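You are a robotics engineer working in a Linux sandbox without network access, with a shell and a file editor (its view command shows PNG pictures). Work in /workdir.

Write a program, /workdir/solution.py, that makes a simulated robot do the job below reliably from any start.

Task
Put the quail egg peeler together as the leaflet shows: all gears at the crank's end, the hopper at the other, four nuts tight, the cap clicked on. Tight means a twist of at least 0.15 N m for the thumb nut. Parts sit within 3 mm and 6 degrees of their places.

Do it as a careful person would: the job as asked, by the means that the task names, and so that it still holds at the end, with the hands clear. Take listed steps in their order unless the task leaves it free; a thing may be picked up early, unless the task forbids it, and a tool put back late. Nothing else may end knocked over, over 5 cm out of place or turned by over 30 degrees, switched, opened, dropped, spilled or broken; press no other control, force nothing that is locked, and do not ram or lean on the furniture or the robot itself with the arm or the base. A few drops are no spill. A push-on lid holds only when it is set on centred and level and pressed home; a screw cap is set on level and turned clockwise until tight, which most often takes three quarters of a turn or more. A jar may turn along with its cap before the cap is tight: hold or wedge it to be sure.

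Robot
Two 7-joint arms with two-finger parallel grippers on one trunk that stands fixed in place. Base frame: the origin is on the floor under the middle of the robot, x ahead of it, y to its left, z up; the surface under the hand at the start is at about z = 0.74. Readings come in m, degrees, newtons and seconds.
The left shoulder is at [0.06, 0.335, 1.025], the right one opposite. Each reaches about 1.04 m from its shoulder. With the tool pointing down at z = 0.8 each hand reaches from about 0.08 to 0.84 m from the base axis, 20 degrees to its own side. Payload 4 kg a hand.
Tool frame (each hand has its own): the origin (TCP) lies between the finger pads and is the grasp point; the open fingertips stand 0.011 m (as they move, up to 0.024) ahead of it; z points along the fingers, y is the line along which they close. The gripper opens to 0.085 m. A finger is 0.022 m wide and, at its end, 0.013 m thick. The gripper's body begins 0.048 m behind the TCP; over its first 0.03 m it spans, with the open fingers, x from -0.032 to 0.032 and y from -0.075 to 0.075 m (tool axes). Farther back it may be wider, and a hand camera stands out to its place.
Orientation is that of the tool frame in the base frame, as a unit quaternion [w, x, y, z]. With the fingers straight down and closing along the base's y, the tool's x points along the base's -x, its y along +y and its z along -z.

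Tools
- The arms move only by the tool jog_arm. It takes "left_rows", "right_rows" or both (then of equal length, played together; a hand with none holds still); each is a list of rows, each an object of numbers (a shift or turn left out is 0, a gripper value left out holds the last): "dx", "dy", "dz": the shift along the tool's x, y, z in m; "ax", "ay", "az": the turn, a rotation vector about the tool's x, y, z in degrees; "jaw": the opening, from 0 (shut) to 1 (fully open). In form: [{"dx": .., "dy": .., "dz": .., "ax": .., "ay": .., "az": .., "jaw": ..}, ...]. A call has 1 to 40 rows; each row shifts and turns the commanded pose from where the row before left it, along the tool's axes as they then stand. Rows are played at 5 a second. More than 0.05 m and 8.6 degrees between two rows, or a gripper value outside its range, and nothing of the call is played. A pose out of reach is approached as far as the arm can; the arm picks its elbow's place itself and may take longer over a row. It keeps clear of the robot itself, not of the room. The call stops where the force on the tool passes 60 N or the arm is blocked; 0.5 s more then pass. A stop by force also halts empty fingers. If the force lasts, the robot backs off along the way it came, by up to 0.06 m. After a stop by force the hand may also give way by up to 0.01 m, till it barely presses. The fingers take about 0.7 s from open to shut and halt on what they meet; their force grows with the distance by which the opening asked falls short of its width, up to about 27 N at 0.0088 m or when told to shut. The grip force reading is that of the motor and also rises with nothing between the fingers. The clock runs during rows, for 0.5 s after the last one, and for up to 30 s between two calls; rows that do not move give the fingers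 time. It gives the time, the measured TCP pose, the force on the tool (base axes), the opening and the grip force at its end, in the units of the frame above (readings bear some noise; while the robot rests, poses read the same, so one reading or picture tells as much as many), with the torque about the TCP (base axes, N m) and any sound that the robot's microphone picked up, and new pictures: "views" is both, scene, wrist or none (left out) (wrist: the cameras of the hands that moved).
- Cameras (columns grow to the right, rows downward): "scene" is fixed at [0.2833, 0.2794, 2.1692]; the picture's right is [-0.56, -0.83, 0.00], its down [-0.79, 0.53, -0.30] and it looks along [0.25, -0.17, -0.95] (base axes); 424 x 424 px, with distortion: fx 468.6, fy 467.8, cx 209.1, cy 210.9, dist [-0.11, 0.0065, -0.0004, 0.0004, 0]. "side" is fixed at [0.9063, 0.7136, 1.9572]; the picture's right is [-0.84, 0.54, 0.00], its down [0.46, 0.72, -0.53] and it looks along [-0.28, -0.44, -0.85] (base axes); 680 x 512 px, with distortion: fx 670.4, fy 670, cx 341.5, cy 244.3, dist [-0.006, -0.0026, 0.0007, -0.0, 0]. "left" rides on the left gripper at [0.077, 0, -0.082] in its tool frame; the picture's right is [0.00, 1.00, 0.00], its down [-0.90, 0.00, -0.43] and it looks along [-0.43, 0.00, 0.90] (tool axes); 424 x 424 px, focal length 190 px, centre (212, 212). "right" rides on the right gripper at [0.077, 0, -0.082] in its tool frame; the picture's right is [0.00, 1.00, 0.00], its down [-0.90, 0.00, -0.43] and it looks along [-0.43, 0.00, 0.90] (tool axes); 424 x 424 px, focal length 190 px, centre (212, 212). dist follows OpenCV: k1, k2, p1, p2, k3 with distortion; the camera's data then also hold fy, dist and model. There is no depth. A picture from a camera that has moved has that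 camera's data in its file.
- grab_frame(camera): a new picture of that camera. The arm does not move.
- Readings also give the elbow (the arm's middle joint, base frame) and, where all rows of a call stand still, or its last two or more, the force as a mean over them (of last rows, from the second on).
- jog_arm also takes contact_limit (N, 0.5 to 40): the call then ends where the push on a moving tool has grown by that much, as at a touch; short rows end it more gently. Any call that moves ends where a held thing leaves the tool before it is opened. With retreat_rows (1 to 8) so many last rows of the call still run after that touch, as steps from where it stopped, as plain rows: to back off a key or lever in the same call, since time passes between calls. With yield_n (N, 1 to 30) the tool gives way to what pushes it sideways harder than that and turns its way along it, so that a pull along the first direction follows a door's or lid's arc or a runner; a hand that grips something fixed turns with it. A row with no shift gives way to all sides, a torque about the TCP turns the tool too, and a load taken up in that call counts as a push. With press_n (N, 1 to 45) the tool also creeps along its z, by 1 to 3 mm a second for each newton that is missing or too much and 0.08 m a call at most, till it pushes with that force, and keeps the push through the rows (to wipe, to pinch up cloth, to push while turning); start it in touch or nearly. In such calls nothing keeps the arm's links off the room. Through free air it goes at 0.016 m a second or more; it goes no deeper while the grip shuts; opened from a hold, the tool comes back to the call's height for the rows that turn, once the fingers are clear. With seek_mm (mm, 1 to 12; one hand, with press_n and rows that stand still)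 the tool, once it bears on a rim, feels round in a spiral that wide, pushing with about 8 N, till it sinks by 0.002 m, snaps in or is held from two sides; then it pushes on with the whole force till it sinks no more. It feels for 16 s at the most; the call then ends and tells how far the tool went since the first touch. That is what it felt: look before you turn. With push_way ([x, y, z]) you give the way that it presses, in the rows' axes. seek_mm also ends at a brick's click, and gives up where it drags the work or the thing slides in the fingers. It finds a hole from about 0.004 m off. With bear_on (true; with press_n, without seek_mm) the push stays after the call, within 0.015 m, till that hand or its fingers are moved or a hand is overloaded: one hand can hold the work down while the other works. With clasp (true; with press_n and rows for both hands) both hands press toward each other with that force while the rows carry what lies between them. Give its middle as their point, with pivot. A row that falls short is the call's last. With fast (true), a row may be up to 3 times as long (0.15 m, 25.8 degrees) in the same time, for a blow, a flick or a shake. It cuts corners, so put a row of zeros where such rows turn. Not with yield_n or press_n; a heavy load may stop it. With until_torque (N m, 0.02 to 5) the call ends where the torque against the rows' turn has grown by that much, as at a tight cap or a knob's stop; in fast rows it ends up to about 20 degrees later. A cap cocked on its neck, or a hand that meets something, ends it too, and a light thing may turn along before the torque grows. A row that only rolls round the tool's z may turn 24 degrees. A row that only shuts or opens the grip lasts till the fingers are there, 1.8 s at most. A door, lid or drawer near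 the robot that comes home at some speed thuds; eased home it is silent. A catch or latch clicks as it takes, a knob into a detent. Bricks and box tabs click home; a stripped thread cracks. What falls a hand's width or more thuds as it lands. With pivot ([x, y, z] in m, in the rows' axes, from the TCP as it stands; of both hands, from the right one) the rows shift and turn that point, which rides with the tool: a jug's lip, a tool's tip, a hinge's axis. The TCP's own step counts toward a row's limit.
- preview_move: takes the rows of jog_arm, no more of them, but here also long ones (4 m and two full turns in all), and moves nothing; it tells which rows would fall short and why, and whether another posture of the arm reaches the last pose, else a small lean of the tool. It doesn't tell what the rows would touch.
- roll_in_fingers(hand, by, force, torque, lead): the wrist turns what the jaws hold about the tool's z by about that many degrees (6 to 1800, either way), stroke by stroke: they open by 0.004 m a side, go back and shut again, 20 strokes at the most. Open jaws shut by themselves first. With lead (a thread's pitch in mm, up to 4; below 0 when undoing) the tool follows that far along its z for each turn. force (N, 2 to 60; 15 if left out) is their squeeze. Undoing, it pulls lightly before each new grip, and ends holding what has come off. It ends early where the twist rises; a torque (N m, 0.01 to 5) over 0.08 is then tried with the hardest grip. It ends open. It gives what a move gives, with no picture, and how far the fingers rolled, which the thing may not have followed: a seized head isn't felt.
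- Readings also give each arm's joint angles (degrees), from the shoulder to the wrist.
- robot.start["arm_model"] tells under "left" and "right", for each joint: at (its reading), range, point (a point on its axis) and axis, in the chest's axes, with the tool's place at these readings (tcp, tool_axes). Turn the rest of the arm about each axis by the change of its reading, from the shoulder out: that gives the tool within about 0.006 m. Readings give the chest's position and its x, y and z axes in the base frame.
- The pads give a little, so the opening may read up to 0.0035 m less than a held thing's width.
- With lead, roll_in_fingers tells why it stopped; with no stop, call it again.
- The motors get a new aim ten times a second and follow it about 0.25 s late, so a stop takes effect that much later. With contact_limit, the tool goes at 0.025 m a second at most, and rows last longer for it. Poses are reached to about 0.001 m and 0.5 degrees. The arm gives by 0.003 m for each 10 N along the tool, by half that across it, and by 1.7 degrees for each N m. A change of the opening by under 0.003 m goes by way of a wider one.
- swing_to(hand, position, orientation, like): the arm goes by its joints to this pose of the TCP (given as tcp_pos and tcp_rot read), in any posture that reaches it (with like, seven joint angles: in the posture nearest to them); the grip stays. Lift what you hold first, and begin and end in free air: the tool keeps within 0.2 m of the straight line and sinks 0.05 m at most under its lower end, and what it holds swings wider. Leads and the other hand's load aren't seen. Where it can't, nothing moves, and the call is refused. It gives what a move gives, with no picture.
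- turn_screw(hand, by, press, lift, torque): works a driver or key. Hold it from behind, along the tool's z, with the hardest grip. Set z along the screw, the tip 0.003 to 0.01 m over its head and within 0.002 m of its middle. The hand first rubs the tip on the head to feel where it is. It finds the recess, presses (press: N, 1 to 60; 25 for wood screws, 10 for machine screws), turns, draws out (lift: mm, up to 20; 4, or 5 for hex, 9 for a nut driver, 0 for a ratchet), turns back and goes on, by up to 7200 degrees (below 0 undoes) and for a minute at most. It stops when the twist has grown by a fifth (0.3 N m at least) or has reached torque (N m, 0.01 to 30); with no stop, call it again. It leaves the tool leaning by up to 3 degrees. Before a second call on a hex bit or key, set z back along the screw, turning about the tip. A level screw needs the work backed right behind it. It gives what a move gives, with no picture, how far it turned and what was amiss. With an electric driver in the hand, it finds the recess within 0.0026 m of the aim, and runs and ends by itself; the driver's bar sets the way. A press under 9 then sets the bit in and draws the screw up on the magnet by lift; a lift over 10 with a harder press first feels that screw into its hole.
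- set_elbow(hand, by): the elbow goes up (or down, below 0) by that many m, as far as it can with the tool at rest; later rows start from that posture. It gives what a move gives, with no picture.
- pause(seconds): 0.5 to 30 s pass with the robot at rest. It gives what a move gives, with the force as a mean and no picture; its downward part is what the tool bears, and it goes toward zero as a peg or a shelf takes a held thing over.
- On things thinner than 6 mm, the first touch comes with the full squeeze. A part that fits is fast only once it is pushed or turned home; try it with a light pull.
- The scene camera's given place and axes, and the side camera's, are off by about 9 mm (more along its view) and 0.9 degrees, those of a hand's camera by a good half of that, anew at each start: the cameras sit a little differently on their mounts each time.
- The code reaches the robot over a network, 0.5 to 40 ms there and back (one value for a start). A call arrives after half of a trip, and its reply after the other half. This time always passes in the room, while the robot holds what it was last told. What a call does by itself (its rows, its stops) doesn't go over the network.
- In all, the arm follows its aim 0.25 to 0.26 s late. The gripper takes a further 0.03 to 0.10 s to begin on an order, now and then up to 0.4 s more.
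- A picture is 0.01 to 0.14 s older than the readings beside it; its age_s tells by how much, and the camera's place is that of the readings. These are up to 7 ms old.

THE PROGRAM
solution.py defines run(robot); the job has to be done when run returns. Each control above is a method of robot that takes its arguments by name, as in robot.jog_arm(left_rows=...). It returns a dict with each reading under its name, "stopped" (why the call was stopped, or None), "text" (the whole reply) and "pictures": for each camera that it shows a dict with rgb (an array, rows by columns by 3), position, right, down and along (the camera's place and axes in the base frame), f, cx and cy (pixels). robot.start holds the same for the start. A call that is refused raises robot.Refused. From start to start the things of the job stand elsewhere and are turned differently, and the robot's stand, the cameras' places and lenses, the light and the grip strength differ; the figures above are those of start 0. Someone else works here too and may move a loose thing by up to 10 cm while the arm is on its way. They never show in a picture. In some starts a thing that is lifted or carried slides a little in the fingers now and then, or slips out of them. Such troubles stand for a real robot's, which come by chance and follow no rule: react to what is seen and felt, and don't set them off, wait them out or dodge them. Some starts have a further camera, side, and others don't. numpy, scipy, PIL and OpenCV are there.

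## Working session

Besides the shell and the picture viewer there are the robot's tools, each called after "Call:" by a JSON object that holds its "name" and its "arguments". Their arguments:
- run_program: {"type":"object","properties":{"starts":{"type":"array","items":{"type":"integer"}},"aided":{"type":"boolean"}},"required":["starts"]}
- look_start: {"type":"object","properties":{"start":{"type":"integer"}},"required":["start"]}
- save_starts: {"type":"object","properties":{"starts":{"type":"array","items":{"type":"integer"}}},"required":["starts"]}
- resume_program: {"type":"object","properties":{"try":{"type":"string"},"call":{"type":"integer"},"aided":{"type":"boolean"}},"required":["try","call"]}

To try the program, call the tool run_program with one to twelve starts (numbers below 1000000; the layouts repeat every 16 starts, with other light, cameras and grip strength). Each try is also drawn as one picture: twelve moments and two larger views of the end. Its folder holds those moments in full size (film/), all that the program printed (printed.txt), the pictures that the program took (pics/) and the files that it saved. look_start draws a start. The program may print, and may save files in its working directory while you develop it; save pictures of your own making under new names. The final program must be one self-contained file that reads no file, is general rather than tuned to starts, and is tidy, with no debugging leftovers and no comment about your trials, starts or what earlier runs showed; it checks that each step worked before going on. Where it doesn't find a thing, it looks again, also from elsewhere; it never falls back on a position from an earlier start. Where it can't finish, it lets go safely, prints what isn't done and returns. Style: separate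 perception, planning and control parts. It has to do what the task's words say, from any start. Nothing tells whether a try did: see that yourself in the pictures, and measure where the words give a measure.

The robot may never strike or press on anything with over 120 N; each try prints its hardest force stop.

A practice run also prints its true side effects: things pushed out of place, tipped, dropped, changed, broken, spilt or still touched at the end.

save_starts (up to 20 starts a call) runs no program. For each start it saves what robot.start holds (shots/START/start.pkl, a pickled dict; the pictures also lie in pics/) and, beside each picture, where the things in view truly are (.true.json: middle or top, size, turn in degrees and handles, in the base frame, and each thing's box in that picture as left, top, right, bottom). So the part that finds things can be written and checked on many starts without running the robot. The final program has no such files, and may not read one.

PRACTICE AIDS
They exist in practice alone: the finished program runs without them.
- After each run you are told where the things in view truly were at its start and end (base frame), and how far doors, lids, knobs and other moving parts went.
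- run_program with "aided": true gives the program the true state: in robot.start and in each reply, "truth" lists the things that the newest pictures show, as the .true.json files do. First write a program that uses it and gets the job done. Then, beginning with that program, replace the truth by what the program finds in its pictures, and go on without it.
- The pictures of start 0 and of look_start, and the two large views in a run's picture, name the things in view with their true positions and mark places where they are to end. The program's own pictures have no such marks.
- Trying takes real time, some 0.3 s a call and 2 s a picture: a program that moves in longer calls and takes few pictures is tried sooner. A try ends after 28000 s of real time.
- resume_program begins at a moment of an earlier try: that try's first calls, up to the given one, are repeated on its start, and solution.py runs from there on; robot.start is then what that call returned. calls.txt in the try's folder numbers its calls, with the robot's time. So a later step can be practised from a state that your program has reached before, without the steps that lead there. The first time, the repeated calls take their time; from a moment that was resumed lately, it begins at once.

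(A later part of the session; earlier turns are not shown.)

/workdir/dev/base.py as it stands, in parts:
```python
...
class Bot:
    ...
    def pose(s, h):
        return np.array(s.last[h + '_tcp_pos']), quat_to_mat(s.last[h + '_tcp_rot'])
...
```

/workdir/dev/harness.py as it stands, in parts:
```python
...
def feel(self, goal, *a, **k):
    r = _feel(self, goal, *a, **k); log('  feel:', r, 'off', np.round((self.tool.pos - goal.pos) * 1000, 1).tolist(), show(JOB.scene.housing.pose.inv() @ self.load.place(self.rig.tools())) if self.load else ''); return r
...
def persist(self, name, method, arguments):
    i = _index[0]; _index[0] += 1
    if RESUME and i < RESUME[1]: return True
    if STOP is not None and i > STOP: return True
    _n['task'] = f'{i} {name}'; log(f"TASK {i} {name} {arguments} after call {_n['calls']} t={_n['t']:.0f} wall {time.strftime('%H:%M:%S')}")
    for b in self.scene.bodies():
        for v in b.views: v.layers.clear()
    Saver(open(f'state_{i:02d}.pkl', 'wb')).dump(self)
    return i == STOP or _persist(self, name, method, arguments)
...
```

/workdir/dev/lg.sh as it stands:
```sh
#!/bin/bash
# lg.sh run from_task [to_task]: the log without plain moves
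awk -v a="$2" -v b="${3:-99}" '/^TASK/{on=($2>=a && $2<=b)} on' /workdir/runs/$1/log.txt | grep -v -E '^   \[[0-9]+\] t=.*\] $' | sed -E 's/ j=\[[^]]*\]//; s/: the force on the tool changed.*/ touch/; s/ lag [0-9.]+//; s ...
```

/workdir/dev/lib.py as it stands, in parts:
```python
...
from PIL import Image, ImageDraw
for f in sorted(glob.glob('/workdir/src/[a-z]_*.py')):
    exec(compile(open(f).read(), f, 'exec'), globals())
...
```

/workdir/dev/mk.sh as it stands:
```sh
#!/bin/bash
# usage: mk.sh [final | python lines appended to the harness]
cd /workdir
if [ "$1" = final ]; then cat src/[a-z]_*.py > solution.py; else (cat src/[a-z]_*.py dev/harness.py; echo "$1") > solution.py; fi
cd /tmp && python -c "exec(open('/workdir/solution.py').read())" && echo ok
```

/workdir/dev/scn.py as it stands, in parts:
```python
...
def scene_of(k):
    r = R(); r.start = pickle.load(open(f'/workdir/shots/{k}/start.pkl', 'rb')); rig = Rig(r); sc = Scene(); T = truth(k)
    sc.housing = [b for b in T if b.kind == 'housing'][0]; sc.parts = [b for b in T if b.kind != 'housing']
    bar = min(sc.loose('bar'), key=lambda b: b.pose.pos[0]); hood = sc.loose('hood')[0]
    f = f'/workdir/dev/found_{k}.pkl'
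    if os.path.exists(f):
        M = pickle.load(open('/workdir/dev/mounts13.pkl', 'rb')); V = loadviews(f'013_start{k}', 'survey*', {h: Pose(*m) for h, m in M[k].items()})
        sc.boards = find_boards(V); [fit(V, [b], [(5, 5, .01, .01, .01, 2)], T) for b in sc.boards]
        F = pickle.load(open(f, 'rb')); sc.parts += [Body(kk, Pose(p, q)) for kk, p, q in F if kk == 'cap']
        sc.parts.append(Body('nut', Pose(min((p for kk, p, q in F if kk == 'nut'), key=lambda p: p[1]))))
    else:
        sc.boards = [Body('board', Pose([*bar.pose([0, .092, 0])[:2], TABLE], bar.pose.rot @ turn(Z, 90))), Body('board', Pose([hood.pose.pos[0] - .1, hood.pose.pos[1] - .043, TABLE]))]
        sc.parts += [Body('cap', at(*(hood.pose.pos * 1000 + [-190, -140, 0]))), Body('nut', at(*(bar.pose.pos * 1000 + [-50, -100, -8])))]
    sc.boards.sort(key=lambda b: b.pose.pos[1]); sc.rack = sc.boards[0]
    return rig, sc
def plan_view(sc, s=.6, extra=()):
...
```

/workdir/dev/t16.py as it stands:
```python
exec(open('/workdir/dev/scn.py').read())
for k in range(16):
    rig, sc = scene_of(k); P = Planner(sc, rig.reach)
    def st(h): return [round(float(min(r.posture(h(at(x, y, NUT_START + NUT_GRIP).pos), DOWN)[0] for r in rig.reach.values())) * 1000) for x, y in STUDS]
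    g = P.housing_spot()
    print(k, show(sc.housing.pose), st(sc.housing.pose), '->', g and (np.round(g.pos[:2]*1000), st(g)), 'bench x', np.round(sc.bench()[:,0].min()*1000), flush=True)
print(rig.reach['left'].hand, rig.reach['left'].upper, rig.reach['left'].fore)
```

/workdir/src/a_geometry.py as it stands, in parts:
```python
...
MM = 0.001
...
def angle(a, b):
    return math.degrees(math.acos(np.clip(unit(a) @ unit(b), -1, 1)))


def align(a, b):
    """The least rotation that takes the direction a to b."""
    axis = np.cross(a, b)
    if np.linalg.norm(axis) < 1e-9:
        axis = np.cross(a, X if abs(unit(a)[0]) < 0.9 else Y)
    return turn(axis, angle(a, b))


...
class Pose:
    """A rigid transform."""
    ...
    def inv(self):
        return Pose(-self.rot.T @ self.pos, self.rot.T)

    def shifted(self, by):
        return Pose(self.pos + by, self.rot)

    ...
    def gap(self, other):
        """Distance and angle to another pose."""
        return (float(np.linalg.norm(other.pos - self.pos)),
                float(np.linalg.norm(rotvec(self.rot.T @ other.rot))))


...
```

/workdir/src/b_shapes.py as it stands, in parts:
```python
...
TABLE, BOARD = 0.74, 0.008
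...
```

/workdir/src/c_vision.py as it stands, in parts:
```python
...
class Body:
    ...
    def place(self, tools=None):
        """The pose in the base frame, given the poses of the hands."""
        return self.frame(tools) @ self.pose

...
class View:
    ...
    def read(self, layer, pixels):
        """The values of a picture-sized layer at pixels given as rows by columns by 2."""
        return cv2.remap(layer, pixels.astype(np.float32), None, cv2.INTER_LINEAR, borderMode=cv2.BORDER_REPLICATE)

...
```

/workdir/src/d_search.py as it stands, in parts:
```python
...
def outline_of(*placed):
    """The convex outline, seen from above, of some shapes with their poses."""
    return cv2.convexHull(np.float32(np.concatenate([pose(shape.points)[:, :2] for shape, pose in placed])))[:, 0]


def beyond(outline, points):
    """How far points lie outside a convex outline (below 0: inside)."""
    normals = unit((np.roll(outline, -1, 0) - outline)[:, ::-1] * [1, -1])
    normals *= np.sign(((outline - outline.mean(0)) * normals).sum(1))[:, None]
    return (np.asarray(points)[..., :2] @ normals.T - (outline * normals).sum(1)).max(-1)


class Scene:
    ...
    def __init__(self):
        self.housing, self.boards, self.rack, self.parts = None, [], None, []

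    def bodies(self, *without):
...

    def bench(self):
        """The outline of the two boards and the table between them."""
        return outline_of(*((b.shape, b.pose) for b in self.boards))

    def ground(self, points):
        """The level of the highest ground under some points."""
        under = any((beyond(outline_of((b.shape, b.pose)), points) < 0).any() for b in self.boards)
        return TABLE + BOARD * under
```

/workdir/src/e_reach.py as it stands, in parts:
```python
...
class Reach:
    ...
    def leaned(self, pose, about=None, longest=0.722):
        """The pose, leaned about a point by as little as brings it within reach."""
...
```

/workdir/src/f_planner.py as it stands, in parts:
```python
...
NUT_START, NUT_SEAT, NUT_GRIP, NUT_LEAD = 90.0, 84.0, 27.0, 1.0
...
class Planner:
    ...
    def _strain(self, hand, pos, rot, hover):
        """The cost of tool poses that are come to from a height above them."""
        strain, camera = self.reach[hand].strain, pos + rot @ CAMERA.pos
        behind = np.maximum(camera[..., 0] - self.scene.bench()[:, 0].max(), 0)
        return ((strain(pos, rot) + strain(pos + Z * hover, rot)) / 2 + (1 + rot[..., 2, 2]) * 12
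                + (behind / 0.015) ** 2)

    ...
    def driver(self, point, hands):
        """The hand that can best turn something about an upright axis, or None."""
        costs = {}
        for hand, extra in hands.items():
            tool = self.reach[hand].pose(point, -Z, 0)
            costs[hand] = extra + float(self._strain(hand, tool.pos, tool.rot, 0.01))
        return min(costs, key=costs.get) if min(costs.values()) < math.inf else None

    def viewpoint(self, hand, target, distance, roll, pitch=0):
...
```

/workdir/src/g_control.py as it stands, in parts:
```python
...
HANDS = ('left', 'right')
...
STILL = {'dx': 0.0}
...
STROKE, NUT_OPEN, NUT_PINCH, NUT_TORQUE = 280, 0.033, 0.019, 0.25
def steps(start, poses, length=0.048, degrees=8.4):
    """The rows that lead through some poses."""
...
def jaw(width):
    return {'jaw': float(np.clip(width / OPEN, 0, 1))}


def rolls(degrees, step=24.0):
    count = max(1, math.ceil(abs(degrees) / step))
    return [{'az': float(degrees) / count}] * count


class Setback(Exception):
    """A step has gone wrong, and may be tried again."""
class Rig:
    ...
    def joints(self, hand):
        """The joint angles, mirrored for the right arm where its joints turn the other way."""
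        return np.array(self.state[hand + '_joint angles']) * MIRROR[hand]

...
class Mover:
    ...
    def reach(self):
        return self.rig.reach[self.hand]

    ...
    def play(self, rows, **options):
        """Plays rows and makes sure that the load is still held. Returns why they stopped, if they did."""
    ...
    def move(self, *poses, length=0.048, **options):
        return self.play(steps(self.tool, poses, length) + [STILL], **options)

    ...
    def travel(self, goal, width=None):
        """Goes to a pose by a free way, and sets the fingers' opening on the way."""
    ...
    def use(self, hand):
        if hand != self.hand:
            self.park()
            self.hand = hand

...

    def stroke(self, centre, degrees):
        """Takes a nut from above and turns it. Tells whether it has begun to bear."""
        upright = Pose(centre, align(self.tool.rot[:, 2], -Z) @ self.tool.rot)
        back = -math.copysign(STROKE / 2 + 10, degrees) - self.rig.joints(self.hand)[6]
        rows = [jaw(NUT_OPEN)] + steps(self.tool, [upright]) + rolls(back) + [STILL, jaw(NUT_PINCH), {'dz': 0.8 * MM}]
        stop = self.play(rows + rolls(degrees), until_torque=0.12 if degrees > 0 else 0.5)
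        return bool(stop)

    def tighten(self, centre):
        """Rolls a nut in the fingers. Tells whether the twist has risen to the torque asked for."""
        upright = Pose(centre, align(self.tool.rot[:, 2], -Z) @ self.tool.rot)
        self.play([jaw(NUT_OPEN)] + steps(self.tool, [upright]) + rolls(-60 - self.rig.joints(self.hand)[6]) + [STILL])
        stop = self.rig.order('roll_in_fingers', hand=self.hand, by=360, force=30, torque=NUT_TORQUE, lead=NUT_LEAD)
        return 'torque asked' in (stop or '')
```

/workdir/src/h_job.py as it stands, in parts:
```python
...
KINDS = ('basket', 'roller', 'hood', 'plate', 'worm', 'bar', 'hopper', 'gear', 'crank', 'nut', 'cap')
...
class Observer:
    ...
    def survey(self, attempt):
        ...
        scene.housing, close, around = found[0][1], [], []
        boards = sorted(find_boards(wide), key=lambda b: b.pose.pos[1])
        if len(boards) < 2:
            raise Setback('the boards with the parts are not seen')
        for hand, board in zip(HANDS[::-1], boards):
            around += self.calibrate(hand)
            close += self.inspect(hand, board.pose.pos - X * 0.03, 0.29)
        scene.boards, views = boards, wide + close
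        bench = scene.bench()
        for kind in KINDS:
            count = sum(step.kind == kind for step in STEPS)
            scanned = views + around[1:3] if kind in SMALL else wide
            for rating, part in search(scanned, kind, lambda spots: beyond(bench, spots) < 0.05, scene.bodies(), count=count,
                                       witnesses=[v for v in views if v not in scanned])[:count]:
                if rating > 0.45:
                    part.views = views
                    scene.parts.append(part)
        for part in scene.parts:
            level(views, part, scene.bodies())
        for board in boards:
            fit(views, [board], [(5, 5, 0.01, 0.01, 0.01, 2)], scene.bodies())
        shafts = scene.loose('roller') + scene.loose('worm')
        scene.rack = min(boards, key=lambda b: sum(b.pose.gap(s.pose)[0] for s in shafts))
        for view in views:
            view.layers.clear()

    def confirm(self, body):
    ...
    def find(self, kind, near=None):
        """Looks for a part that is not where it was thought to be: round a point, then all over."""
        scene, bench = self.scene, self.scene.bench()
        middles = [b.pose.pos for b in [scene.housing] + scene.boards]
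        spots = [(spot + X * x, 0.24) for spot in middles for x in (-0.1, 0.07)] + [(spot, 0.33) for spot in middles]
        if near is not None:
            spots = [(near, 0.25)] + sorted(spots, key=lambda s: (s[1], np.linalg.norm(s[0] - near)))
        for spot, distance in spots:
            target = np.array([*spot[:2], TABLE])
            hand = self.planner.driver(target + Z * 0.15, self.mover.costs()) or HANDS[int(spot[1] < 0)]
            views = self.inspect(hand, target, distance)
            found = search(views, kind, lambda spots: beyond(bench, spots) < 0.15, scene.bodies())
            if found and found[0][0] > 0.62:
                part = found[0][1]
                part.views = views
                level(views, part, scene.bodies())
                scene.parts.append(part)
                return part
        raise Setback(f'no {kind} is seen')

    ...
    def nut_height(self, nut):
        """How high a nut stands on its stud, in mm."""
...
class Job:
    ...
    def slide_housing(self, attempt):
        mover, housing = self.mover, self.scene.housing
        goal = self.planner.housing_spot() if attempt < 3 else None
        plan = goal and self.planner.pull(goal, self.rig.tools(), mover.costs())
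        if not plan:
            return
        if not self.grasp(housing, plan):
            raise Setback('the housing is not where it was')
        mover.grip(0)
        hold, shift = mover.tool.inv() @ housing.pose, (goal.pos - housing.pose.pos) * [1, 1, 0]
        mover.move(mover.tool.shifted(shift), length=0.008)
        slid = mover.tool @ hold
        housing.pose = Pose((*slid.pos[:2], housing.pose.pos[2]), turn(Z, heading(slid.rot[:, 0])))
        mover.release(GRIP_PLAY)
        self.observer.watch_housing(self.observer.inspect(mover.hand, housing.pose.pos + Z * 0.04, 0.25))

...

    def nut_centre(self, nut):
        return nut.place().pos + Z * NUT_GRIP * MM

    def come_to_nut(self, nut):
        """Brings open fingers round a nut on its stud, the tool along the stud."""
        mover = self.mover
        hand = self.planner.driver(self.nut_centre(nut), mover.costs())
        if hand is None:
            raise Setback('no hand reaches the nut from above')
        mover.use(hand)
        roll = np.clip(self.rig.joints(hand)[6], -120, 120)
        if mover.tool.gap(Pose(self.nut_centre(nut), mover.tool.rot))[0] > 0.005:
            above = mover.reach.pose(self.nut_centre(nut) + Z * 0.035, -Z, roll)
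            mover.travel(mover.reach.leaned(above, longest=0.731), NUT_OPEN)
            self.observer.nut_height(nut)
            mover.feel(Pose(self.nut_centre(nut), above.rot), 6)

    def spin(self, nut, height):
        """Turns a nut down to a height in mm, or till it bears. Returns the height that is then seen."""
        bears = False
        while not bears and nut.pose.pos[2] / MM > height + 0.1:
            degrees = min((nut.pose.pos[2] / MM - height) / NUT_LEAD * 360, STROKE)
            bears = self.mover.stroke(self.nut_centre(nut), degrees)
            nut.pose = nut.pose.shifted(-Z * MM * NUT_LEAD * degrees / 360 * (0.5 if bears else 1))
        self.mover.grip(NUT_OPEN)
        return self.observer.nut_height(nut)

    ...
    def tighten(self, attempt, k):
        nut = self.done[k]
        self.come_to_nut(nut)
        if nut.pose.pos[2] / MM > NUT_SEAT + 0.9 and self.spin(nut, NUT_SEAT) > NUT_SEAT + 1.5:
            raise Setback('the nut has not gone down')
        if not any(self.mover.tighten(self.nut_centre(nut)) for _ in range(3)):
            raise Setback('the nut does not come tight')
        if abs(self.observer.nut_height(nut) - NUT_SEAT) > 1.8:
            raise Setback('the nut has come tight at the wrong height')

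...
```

```bash
cd /workdir; cat > dev/ed.py <<'E'
def sub(f, a, b):
    f = [x for x in __import__('glob').glob('/workdir/src/' + f + '_*.py')][0] if len(f) == 1 else f
    s = open(f).read(); assert s.count(a) == 1, (f, a, s.count(a)); open(f, 'w').write(s.replace(a, b))
E
python - <<'E'
exec(open('dev/ed.py').read())
sub('d', '''        self.housing, self.boards, self.rack, self.parts = None, [], None, []
''', '''        self.housing, self.boards, self.rack, self.parts, self.bench = None, [], None, [], None
''')
sub('d', '''    def bench(self):
        """The outline of the two boards and the table between them."""
        return outline_of(*((b.shape, b.pose) for b in self.boards))

    def ground(self, points):
        """The level of the highest ground under some points."""
        under = any((beyond(outline_of((b.shape, b.pose)), points) < 0).any() for b in self.boards)
        return TABLE + BOARD * under
''', '''    def mark_bench(self):
        """Outlines the stretch of the table that is sure to be there, since things stand on it."""
        points = [b.pose(b.shape.points) for b in self.boards] + [b.pose([b.shape.middle]) for b in self.parts]
        self.bench = cv2.convexHull(np.float32(np.concatenate(points)[:, :2]))[:, 0]
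''')
import re
for f in ('src/f_planner.py', 'src/h_job.py'):
    s = open(f).read(); s = s.replace('scene.bench()', 'scene.bench'); open(f, 'w').write(s)
sub('h', '''        bench = scene.bench
        for kind in KINDS:''', '''        scene.mark_bench()
        bench = scene.bench
        for kind in KINDS:''')
sub('h', '''        for view in views:
            view.layers.clear()
''', '''        scene.mark_bench()
        for view in views:
            view.layers.clear()
''')
sub('f', '''        """The hand that can best turn something about an upright axis, or None."""
        costs = {}
        for hand, extra in hands.items():
            tool = self.reach[hand].pose(point, -Z, 0)
            costs[hand] = extra + float(self._strain(hand, tool.pos, tool.rot, 0.01))
        return min(costs, key=costs.get) if min(costs.values()) < math.inf else None
''', '''        """The hand that can best point down at a place."""
        def cost(hand):
            tool = self.reach[hand].leaned(self.reach[hand].pose(point, -Z, 0), longest=0.728)
            return hands[hand] + float(self._strain(hand, tool.pos, tool.rot, 0)) + 3 * angle(tool.rot[:, 2], -Z)

        return min(hands, key=cost)
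''')
sub('h', "self.planner.driver(target + Z * 0.15, self.mover.costs()) or HANDS[int(spot[1] < 0)]", "self.planner.driver(target + Z * 0.15, self.mover.costs())")
sub('g', '''    def stroke(self, centre, degrees):
        """Takes a nut from above and turns it. Tells whether it has begun to bear."""
        upright = Pose(centre, align(self.tool.rot[:, 2], -Z) @ self.tool.rot)
        back = -math.copysign(STROKE / 2 + 10, degrees) - self.rig.joints(self.hand)[6]
        rows = [jaw(NUT_OPEN)] + steps(self.tool, [upright]) + rolls(back) + [STILL, jaw(NUT_PINCH), {'dz': 0.8 * MM}]
''', '''    def over(self, nut):
        """The pose, as upright as the arm's reach allows, from which the fingers turn a nut at a place."""
        upright = Pose(nut + Z * NUT_GRIP * MM, align(self.tool.rot[:, 2], -Z) @ self.tool.rot)
        return self.reach.leaned(upright, nut + Z * 0.009, longest=0.729)

    def stroke(self, nut, degrees):
        """Takes a nut from above and turns it. Tells whether it has begun to bear."""
        back = -math.copysign(STROKE / 2 + 10, degrees) - self.rig.joints(self.hand)[6]
        rows = [jaw(NUT_OPEN)] + steps(self.tool, [self.over(nut)]) + rolls(back) + [STILL, jaw(NUT_PINCH), {'dz': 0.8 * MM}]
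''')
sub('g', '''    def tighten(self, centre):
        """Rolls a nut in the fingers. Tells whether the twist has risen to the torque asked for."""
        upright = Pose(centre, align(self.tool.rot[:, 2], -Z) @ self.tool.rot)
        self.play([jaw(NUT_OPEN)] + steps(self.tool, [upright]) + rolls(-60 - self.rig.joints(self.hand)[6]) + [STILL])
''', '''    def tighten(self, nut):
        """Rolls a nut in the fingers. Tells whether the twist has risen to the torque asked for."""
        back = -60 - self.rig.joints(self.hand)[6]
        self.play([jaw(NUT_OPEN)] + steps(self.tool, [self.over(nut)]) + rolls(back) + [STILL])
''')
sub('h', '''    def nut_centre(self, nut):
        return nut.place().pos + Z * NUT_GRIP * MM

''', '')
sub('h', '''        hand = self.planner.driver(self.nut_centre(nut), mover.costs())
        if hand is None:
            raise Setback('no hand reaches the nut from above')
        mover.use(hand)
        roll = np.clip(self.rig.joints(hand)[6], -120, 120)
        if mover.tool.gap(Pose(self.nut_centre(nut), mover.tool.rot))[0] > 0.005:
            above = mover.reach.pose(self.nut_centre(nut) + Z * 0.035, -Z, roll)
            mover.travel(mover.reach.leaned(above, longest=0.731), NUT_OPEN)
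            self.observer.nut_height(nut)
            mover.feel(Pose(self.nut_centre(nut), above.rot), 6)
''', '''        centre = nut.place().pos + Z * NUT_GRIP * MM
        mover.use(self.planner.driver(centre, mover.costs()))
        if np.linalg.norm(mover.tool.pos - centre) > 0.005:
            above = mover.reach.pose(centre + Z * 0.035, -Z, np.clip(self.rig.joints(mover.hand)[6], -120, 120))
            mover.travel(mover.reach.leaned(above, longest=0.729), NUT_OPEN)
            self.observer.nut_height(nut)
            mover.feel(mover.over(nut.place().pos), 6)
''')
sub('h', "self.mover.stroke(self.nut_centre(nut), degrees)", "self.mover.stroke(nut.place().pos, degrees)")
sub('h', "self.mover.tighten(self.nut_centre(nut))", "self.mover.tighten(nut.place().pos)")
sub('h', '''        hold, shift = mover.tool.inv() @ housing.pose, (goal.pos - housing.pose.pos) * [1, 1, 0]
        mover.move(mover.tool.shifted(shift), length=0.008)
''', '''        hold, end = mover.tool.inv() @ housing.pose, mover.tool.shifted((goal.pos - housing.pose.pos) * [1, 1, 0])
        mover.move(end, length=0.008)
        mover.move(end.shifted((end.pos - mover.tool.pos) * [0.6, 0.6, 0]), length=0.008)  # the arm gives under the drag
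''')
sub('dev/scn.py', "    return rig, sc", "    sc.mark_bench(); return rig, sc")
sub('dev/t16.py', "sc.bench()", "sc.bench")
E
OMP_NUM_THREADS=1 python dev/t16.py | grep -E '^(2|4|13) '; dev/mk.sh
```

```text
2 [620.63, 142.19, 740.0] yaw 27.00 tilt [0.0, 0.0] [631, 717, 507, 611] -> (array([565., 118.]), [582, 673, 467, 577]) bench x 446.0
4 [676.37, 55.55, 740.0] yaw -76.00 tilt [0.0, 0.0] [790, 659, 701, 589] -> (array([588.,  40.]), [705, 576, 623, 518]) bench x 444.0
13 [632.23, 38.4, 740.0] yaw 10.00 tilt [0.0, 0.0] [694, 756, 555, 598] -> (array([592.,  14.]), [666, 710, 532, 553]) bench x 488.0
ok
```

Call:
{"name": "run_program", "arguments": {"starts": [29,32,22,24], "aided": true}}

```text
start 29: the program ran to its end; ended at 1292 s after 474 calls; force stops 0; side effects: none; picture: runs/018_start29/film.png
truly, at the start (base frame, m): peeler housing middle [0.647, 0.041, 0.806], turned 10.0 degrees; shell basket middle [0.633, 0.376, 0.765], turned -90.0 degrees; bearing plate middle [0.82, -0.181, 0.781], turned -90.0 degrees; clamp bar middle [0.583, -0.243, 0.76], turned -90.0 degrees; bearing plate middle [0.82, -0.305, 0.781], turned -90.0 degrees; clamp bar middle [0.627, -0.243, 0.76], turned -90.0 degrees; rubber roller middle [0.673, -0.246, 0.766], turned -90.0 degrees; rubber roller middle [0.719, -0.246, 0.766], turned -90.0 degrees; feed worm middle [0.765, -0.246, 0.766], turned -90.0 degrees; peeler hood middle [0.775, 0.376, 0.782], turned -90.0 degrees; egg hopper middle [0.818, 0.226, 0.771], turned -173.0 degrees; crown gear middle [0.646, 0.255, 0.772], turned -11.0 degrees; crank middle [0.489, 0.377, 0.759], turned -100.0 degrees; thumb nut middle [0.584, -0.091, 0.747], turned -115.0 degrees; thumb nut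 middle [0.489, -0.215, 0.747], turned 171.0 degrees; thumb nut middle [0.488, -0.303, 0.747], turned 14.0 degrees
truly, at the end (base frame, m): peeler housing middle [0.599, 0.023, 0.806], turned 10.0 degrees; shell basket middle [0.584, 0.02, 0.767], turned -170.0 degrees; bearing plate middle [0.668, 0.035, 0.783], turned -80.0 degrees; clamp bar middle [0.668, 0.036, 0.82], turned -80.0 degrees; bearing plate middle [0.501, 0.006, 0.783], turned -80.0 degrees; clamp bar middle [0.501, 0.006, 0.82], turned -80.0 degrees; rubber roller middle [0.585, 0.048, 0.798], turned 10.0 degrees; rubber roller middle [0.595, -0.006, 0.798], turned 10.0 degrees; feed worm middle [0.589, 0.021, 0.806], turned 10.0 degrees; peeler hood middle [0.585, 0.02, 0.822], turned 10.0 degrees; egg hopper middle [0.546, 0.012, 0.863], turned 167.0 degrees; crown gear middle [0.707, 0.042, 0.824], turned -106.0 degrees; crank middle [0.775, 0.119, 0.759], turned 2.0 degrees; thumb nut middle [0.513, -0.061, 0.831], turned 156.0 degrees; thumb nut middle [0.656, 0.102, 0.832], turned 102.0 degrees; thumb nut middle [0.489, 0.073, 0.831], turned 57.0 degrees
While fitting the plate: the plate does not sit in its place.
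While fitting the nut: the fingers did not close on the nut as planned.
While fitting the nut: the nut is not where it was.
While running a nut down: the nut has not gone down.
While running a nut down: the nut has not gone down.
While running a nut down: the nut has not gone down.
While running a nut down: the nut has not gone down.
While fitting the crank: the housing is not where it was.
While fitting the crank: the housing is not where it was.
While fitting the crank: the housing is not where it was.
While fitting the crank: the housing is not where it was.
While fitting the crank: the housing is not where it was.
While fitting the crank: the housing is not where it was.
Not done: fitting the crank, fitting the cap, checking the peeler

start 32: the program ran to its end; ended at 159 s after 49 calls; force stops 0; side effects: none; picture: runs/018_start32/film.png
truly, at the start (base frame, m): peeler housing middle [0.623, 0.045, 0.806], turned -112.0 degrees; shell basket middle [0.583, 0.376, 0.765], turned -90.0 degrees; bearing plate middle [0.778, -0.189, 0.781], turned -89.0 degrees; clamp bar middle [0.542, -0.256, 0.76], turned -89.0 degrees; bearing plate middle [0.781, -0.313, 0.781], turned -89.0 degrees; clamp bar middle [0.586, -0.255, 0.76], turned -89.0 degrees; rubber roller middle [0.632, -0.257, 0.766], turned -89.0 degrees; rubber roller middle [0.678, -0.256, 0.766], turned -89.0 degrees; feed worm middle [0.724, -0.255, 0.766], turned -89.0 degrees; peeler hood middle [0.725, 0.376, 0.782], turned -90.0 degrees; egg hopper middle [0.74, 0.245, 0.771], turned -90.0 degrees; crown gear middle [0.64, 0.245, 0.772], turned -90.0 degrees; crank middle [0.462, 0.405, 0.767], turned -45.0 degrees; thumb nut middle [0.454, -0.09, 0.747],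 turned 12.0 degrees; thumb nut middle [0.474, -0.246, 0.755], turned -160.0 degrees; thumb nut middle [0.495, -0.287, 0.755], turned -89.0 degrees
truly, at the end (base frame, m): peeler housing middle [0.555, 0.012, 0.806], turned -113.0 degrees; shell basket middle [0.583, 0.376, 0.765], turned -90.0 degrees; bearing plate middle [0.778, -0.189, 0.781], turned -89.0 degrees; clamp bar middle [0.542, -0.256, 0.76], turned -89.0 degrees; bearing plate middle [0.781, -0.313, 0.781], turned -89.0 degrees; clamp bar middle [0.586, -0.255, 0.76], turned -89.0 degrees; rubber roller middle [0.632, -0.257, 0.766], turned -89.0 degrees; rubber roller middle [0.678, -0.256, 0.766], turned -89.0 degrees; feed worm middle [0.724, -0.255, 0.766], turned -89.0 degrees; peeler hood middle [0.725, 0.376, 0.782], turned -90.0 degrees; egg hopper middle [0.74, 0.245, 0.771], turned -90.0 degrees; crown gear middle [0.64, 0.245, 0.772], turned -90.0 degrees; crank middle [0.462, 0.405, 0.767], turned -45.0 degrees; thumb nut middle [0.454, -0.09, 0.747], turned 12.0 degrees; thumb nut middle [0.474, -0.246, 0.755], turned -160.0 degrees; thumb nut middle [0.495, -0.287, 0.755], turned -89.0 degrees
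While fitting the basket: there is no way to take the basket to its place.
While fitting the basket: there is no way to take the basket to its place.
While fitting the basket: there is no way to take the basket to its place.
While fitting the basket: there is no way to take the basket to its place.
While fitting the basket: there is no way to take the basket to its place.
While fitting the basket: there is no way to take the basket to its place.
Not done: fitting the basket, fitting the plate, fitting the roller, fitting the worm, fitting the bar, fitting the nut, running a nut down, tightening a nut, fitting the hood, fitting the hopper, fitting the gear, fitting the crank, fitting the cap, checking the peeler

start 22: the program ran to its end; ended at 1267 s after 367 calls; force stops 0; side effects: none; picture: runs/018_start22/film.png
truly, at the start (base frame, m): peeler housing middle [0.529, 0.163, 0.806], turned 180.0 degrees; shell basket middle [0.519, 0.456, 0.765], turned -89.0 degrees; bearing plate middle [0.726, -0.077, 0.781], turned -91.0 degrees; clamp bar middle [0.489, -0.136, 0.76], turned -91.0 degrees; bearing plate middle [0.725, -0.201, 0.781], turned -91.0 degrees; clamp bar middle [0.533, -0.137, 0.76], turned -91.0 degrees; rubber roller middle [0.578, -0.14, 0.766], turned -91.0 degrees; rubber roller middle [0.624, -0.141, 0.766], turned -91.0 degrees; feed worm middle [0.67, -0.141, 0.766], turned -91.0 degrees; peeler hood middle [0.661, 0.46, 0.782], turned -89.0 degrees; egg hopper middle [0.675, 0.309, 0.771], turned -18.0 degrees; crown gear middle [0.559, 0.32, 0.772], turned 108.0 degrees; crank middle [0.421, 0.44, 0.767], turned 38.0 degrees; thumb nut middle [0.41, -0.042, 0.751], turned -158.0 degrees; thumb nut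 middle [0.421, -0.089, 0.755], turned -101.0 degrees; thumb nut middle [0.44, -0.166, 0.755], turned -91.0 degrees
truly, at the end (base frame, m): peeler housing middle [0.488, 0.097, 0.806], turned 180.0 degrees; shell basket middle [0.503, 0.099, 0.767], turned 0.0 degrees; bearing plate middle [0.418, 0.098, 0.783], turned -90.0 degrees; clamp bar middle [0.418, 0.097, 0.82], turned -91.0 degrees; bearing plate middle [0.588, 0.097, 0.783], turned -91.0 degrees; clamp bar middle [0.588, 0.096, 0.82], turned -91.0 degrees; rubber roller middle [0.497, 0.071, 0.798], turned 179.0 degrees; rubber roller middle [0.499, 0.125, 0.798], turned 180.0 degrees; feed worm middle [0.498, 0.097, 0.806], turned 180.0 degrees; peeler hood middle [0.6, 0.449, 0.782], turned 0.0 degrees; egg hopper middle [0.675, 0.309, 0.771], turned -18.0 degrees; crown gear middle [0.559, 0.32, 0.772], turned 108.0 degrees; crank middle [0.421, 0.44, 0.767], turned 38.0 degrees; thumb nut middle [0.588, 0.165, 0.831], turned 168.0 degrees; thumb nut middle [0.588, 0.029, 0.831], turned -102.0 degrees; thumb nut middle [0.418, 0.166, 0.831], turned -121.0 degrees
While running a nut down: the nut has not gone down.
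While tightening a nut: the nut is not seen on its stud.
While tightening a nut: the nut does not come tight.
While tightening a nut: the nut does not come tight.
While fitting the hood: the housing is not where it was.
While fitting the hood: the housing is not where it was.
While fitting the hood: the housing is not where it was.
While fitting the hood: the housing is not where it was.
While fitting the hood: the housing is not where it was.
While fitting the hood: the housing is not where it was.
Not done: fitting the hood, fitting the hopper, fitting the gear, fitting the crank, fitting the cap, checking the peeler

start 24: the program ran to its end; ended at 1251 s after 400 calls; force stops 0; side effects: none; picture: runs/018_start24/film.png
truly, at the start (base frame, m): peeler housing middle [0.614, 0.141, 0.806], turned 148.0 degrees; shell basket middle [0.552, 0.496, 0.765], turned -127.0 degrees; bearing plate middle [0.77, -0.081, 0.781], turned -90.0 degrees; clamp bar middle [0.533, -0.143, 0.76], turned -90.0 degrees; bearing plate middle [0.77, -0.205, 0.781], turned -90.0 degrees; clamp bar middle [0.577, -0.143, 0.76], turned -90.0 degrees; rubber roller middle [0.623, -0.146, 0.766], turned -90.0 degrees; rubber roller middle [0.669, -0.146, 0.766], turned -90.0 degrees; feed worm middle [0.715, -0.146, 0.766], turned -90.0 degrees; peeler hood middle [0.725, 0.476, 0.782], turned -90.0 degrees; egg hopper middle [0.74, 0.345, 0.771], turned -90.0 degrees; crown gear middle [0.604, 0.329, 0.772], turned 126.0 degrees; crank middle [0.44, 0.417, 0.759], turned -87.0 degrees; thumb nut middle [0.434, -0.009, 0.747], turned -155.0 degrees; thumb nut middle [0.485, -0.113, 0.755], turned -90.0 degrees; thumb nut middle [0.435, -0.19, 0.747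], turned 14.0 degrees
truly, at the end (base frame, m): peeler housing middle [0.543, 0.122, 0.806], turned 147.0 degrees; shell basket middle [0.555, 0.113, 0.767], turned 147.0 degrees; bearing plate middle [0.626, 0.068, 0.783], turned -123.0 degrees; clamp bar middle [0.626, 0.069, 0.82], turned -123.0 degrees; bearing plate middle [0.484, 0.161, 0.783], turned -123.0 degrees; clamp bar middle [0.484, 0.161, 0.82], turned 57.0 degrees; rubber roller middle [0.537, 0.094, 0.798], turned 147.0 degrees; rubber roller middle [0.566, 0.14, 0.798], turned 147.0 degrees; feed worm middle [0.552, 0.116, 0.806], turned 147.0 degrees; peeler hood middle [0.598, 0.45, 0.782], turned 0.0 degrees; egg hopper middle [0.74, 0.345, 0.771], turned -90.0 degrees; crown gear middle [0.604, 0.329, 0.772], turned 126.0 degrees; crank middle [0.44, 0.417, 0.759], turned -87.0 degrees; thumb nut middle [0.521, 0.217, 0.831], turned 167.0 degrees; thumb nut middle [0.447, 0.103, 0.831], turned -69.0 degrees; thumb nut middle [0.663, 0.125, 0.831], turned -56.0 degrees
While tightening a nut: the nut has not gone down.
While tightening a nut: the nut has not gone down.
While fitting the hood: the housing is not where it was.
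While fitting the hood: the housing is not where it was.
While fitting the hood: the housing is not where it was.
While fitting the hood: the housing is not where it was.
While fitting the hood: the housing is not where it was.
While fitting the hood: the housing is not where it was.
Not done: fitting the hood, fitting the hopper, fitting the gear, fitting the crank, fitting the cap, checking the peeler
```

```bash
cd /workdir; for k in 29 22 24; do grep -E "^TASK|^END" runs/018_start$k/log.txt | sed -E 's/ after call / c/; s/ wall / /; s/TASK //; s/fitting the //' | tr '\n' ';'; echo; echo; done; W=170 dev/lg.sh 018_start32 0 | grep -v picture | sed -n '1,12p;38,70p'
```

```text
0 finding the parts () c0 t=0 16:08:52;1 bringing the housing within reach () c35 t=87 16:14:02;2 basket (0,) c49 t=143 16:14:32;3 plate (1,) c67 t=173 16:15:01;4 plate (2,) c84 t=206 16:15:38;5 roller (3,) c123 t=278 16:17:11;6 roller (4,) c140 t=308 16:17:51;7 worm (5,) c158 t=341 16:18:27;8 bar (6,) c176 t=373 16:19:02;9 bar (7,) c197 t=406 16:19:39;10 nut (8,) c216 t=442 16:20:20;11 running a nut down (8,) c236 t=480 16:20:59;12 nut (9,) c247 t=552 16:22:36;13 tightening a nut (9,) c265 t=587 16:23:18;14 tightening a nut (8,) c281 t=706 16:26:14;15 tightening a nut (9,) c292 t=753 16:27:11;16 nut (10,) c299 t=782 16:27:43;17 running a nut down (10,) c331 t=847 16:28:55;18 nut (11,) c352 t=924 16:30:41;19 tightening a nut (11,) c369 t=951 16:31:11;20 tightening a nut (10,) c385 t=1058 16:33:38;21 tightening a nut (11,) c395 t=1117 16:34:49;22 hood (12,) c401 t=1140 16:35:14;23 hopper (13,) c419 t=1179 16:35:52;24 gear (14,) c434 t=1208 16:36:28;25 crank (15,) c450 t=1239 16:37:02;END t=1292 16:37:51;

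0 finding the parts () c0 t=0 16:08:51;1 bringing the housing within reach () c35 t=89 16:13:58;2 basket (0,) c48 t=146 16:14:28;3 plate (1,) c64 t=178 16:15:03;4 plate (2,) c81 t=215 16:15:42;5 roller (3,) c98 t=264 16:16:46;6 roller (4,) c115 t=313 16:17:50;7 worm (5,) c132 t=347 16:18:25;8 bar (6,) c148 t=380 16:19:01;9 bar (7,) c163 t=407 16:19:30;10 nut (8,) c178 t=435 16:19:59;11 running a nut down (8,) c193 t=469 16:20:42;12 nut (9,) c205 t=544 16:22:15;13 tightening a nut (9,) c220 t=577 16:22:53;14 tightening a nut (8,) c236 t=686 16:25:28;15 tightening a nut (9,) c246 t=726 16:26:26;16 nut (10,) c252 t=748 16:27:03;17 running a nut down (10,) c268 t=780 16:27:44;18 nut (11,) c282 t=854 16:29:31;19 tightening a nut (11,) c301 t=895 16:30:27;20 tightening a nut (10,) c327 t=1111 16:35:08;21 tightening a nut (11,) c338 t=1182 16:36:45;22 hood (12,) c344 t=1217 16:37:29;END t=1267 16:38:23;

0 finding the parts () c0 t=0 16:08:53;1 bringing the housing within reach () c35 t=86 16:13:50;2 basket (0,) c49 t=142 16:14:21;3 plate (1,) c66 t=172 16:14:51;4 plate (2,) c85 t=207 16:15:30;5 roller (3,) c112 t=253 16:16:26;6 roller (4,) c130 t=283 16:16:58;7 worm (5,) c148 t=319 16:17:39;8 bar (6,) c165 t=350 16:18:14;9 bar (7,) c182 t=381 16:18:45;10 nut (8,) c200 t=409 16:19:18;11 running a nut down (8,) c218 t=438 16:19:51;12 nut (9,) c229 t=505 16:21:08;13 tightening a nut (9,) c249 t=540 16:21:56;14 tightening a nut (8,) c277 t=700 16:25:51;15 tightening a nut (9,) c287 t=767 16:27:27;16 nut (10,) c295 t=836 16:28:54;17 running a nut down (10,) c313 t=871 16:29:48;18 nut (11,) c324 t=948 16:31:36;19 tightening a nut (11,) c341 t=974 16:32:03;20 tightening a nut (10,) c358 t=1099 16:34:47;21 tightening a nut (11,) c369 t=1177 16:36:34;22 hood (12,) c375 t=1199 16:37:00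;END t=1251 16:37:59;

TASK 0 finding the parts () after call 0 t=0 wall 16:08:50
  search housing
     0.56 [629.6,53.1,736.8] yaw -110.7 tilt [2.8,0] true-fit [-1.3,9.2,3.9] yaw -112.0 tilt 0
  calibrate right [628.8,59.7,739.8] yaw -112.7 tilt [0.2,0.1] [0.82,0.9,0.9,0.87] mount [-0.6  1.   0.7] [ 0.1   0.23 -0.27]
  calibrate left [628.2,58.5,740.3] yaw -112.0 tilt [-0.1,0.1] [0.83,0.8,0.83,0.82] mount [-2.4  4.2  4. ] [-0.3   0.61  0.45]
  search basket
     0.69 [584.2,374.0,743.5] yaw 90.1 tilt [-0.3,-2.9] true-fit [-0.4,1.9,4.5] yaw -90.0 tilt 0
     0.33 [603.4,399.2,746.4] yaw 1.0 tilt [-4.2,-0.6] true-fit [-20.2,-24.4,1.7] yaw -90.0 tilt 0
  search roller
     0.81 [631.8,-254.2,765.4] yaw -89.0 tilt [0,5.9] true-fit [0.1,0.2,0.6] yaw -89.0 tilt 11
     0.79 [678.1,-253.3,765.7] yaw -89.0 tilt [0.2,-6.3] true-fit [-0.2,0.3,0.3] yaw -89.0 tilt 11
  search hood
     0.72 [472.8,-244.9,747.9] yaw -3.2 tilt [0,2.0] true-fit [0.9,-1.1,0.1] yaw -160.0 tilt 0
     0.59 [493.6,-286.7,747.4] yaw 0.1 tilt [-0.5,2.0] true-fit [1.1,-0.4,0.6] yaw -89.0 tilt 0
     0.50 [726.4,-403.3,744.6] yaw 0.4 tilt [-0.4,0.6] true-fit [-231.5,116.2,3.4] yaw -89.0 tilt 0
  search cap
     0.66 [590.4,219.8,749.8] yaw -0.1 tilt [0.3,-0.3] 
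  survey 
      housing [628.2,58.5,740.3] yaw -112.0 tilt [-0.1,0.1]
      board [633.7,-253.6,740.0] yaw 1.0 tilt [0,0]
      board [624.3,332.2,740.0] yaw 0.4 tilt [0,0]
      basket [583.4,376.5,740.0] yaw 90.2 tilt [0,0]
      roller [631.6,-254.0,766.0] yaw -89.1 tilt [0,0]
      roller [677.8,-253.3,766.0] yaw -89.0 tilt [0,0]
      hood [723.9,376.4,748.0] yaw -89.3 tilt [0,0]
      plate [780.4,-313.6,748.0] yaw 90.7 tilt [0,0]
      plate [778.2,-189.5,748.0] yaw 91.3 tilt [0,0]
      worm [723.6,-252.5,766.0] yaw -88.7 tilt [0,0]
      bar [586.2,-254.8,756.0] yaw 91.0 tilt [0,0]
      bar [541.7,-255.6,756.0] yaw 91.2 tilt [0,0]
      hopper [740.5,245.5,748.0] yaw -0.7 tilt [0,0]
      gear [640.2,245.0,748.0] yaw -6.0 tilt [0,0]
      crank [442.6,420.0,748.0] yaw -44.1 tilt [0,0]
      nut [450.5,-401.2,740.0] yaw -0.1 tilt [0,0]
      nut [454.6,-89.2,740.0] yaw 0.7 tilt [0,0]
      nut [474.0,-244.8,748.0] yaw -3.2 tilt [0,0]
      nut [494.3,-286.4,748.0] yaw 0.1 tilt [0,0]
      cap [590.2,219.4,748.0] yaw -0.1 tilt [0,0]
TASK 1 bringing the housing within reach () after call 35 t=85 wall 16:13:55
  pull [564.2,26.5,740.3] yaw -112.0 tilt [-0.1,0.1] left cost 0.3 grip [-50.0,56.0,52.0] tilt 0 skew 0
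  refit housing 0.70 n=396 [628.1,58.2,740.8] yaw -112.0 tilt [-0.1,0.1] moved [-0.1,-0.4,0.4] [0,0,-0.1] true-fit [0.4,0.7,-0.8] yaw -112.0 tilt 0
  feel: False off [0.6,-0.2,0.7] 
  refit housing 0.79 n=1196 [560.0,24.5,740.4] yaw -112.2 tilt [0,0] moved [0.8,1.1,-0.3] [0,0,0.1] true-fit [0.7,1.4,-0.4] yaw -113.0 tilt 0
TASK 2 fitting the basket (0,) after call 48 t=138 wall 16:14:27
  assignment [583.4,376.5,740.0] yaw 90.2 tilt [0,0] None
```

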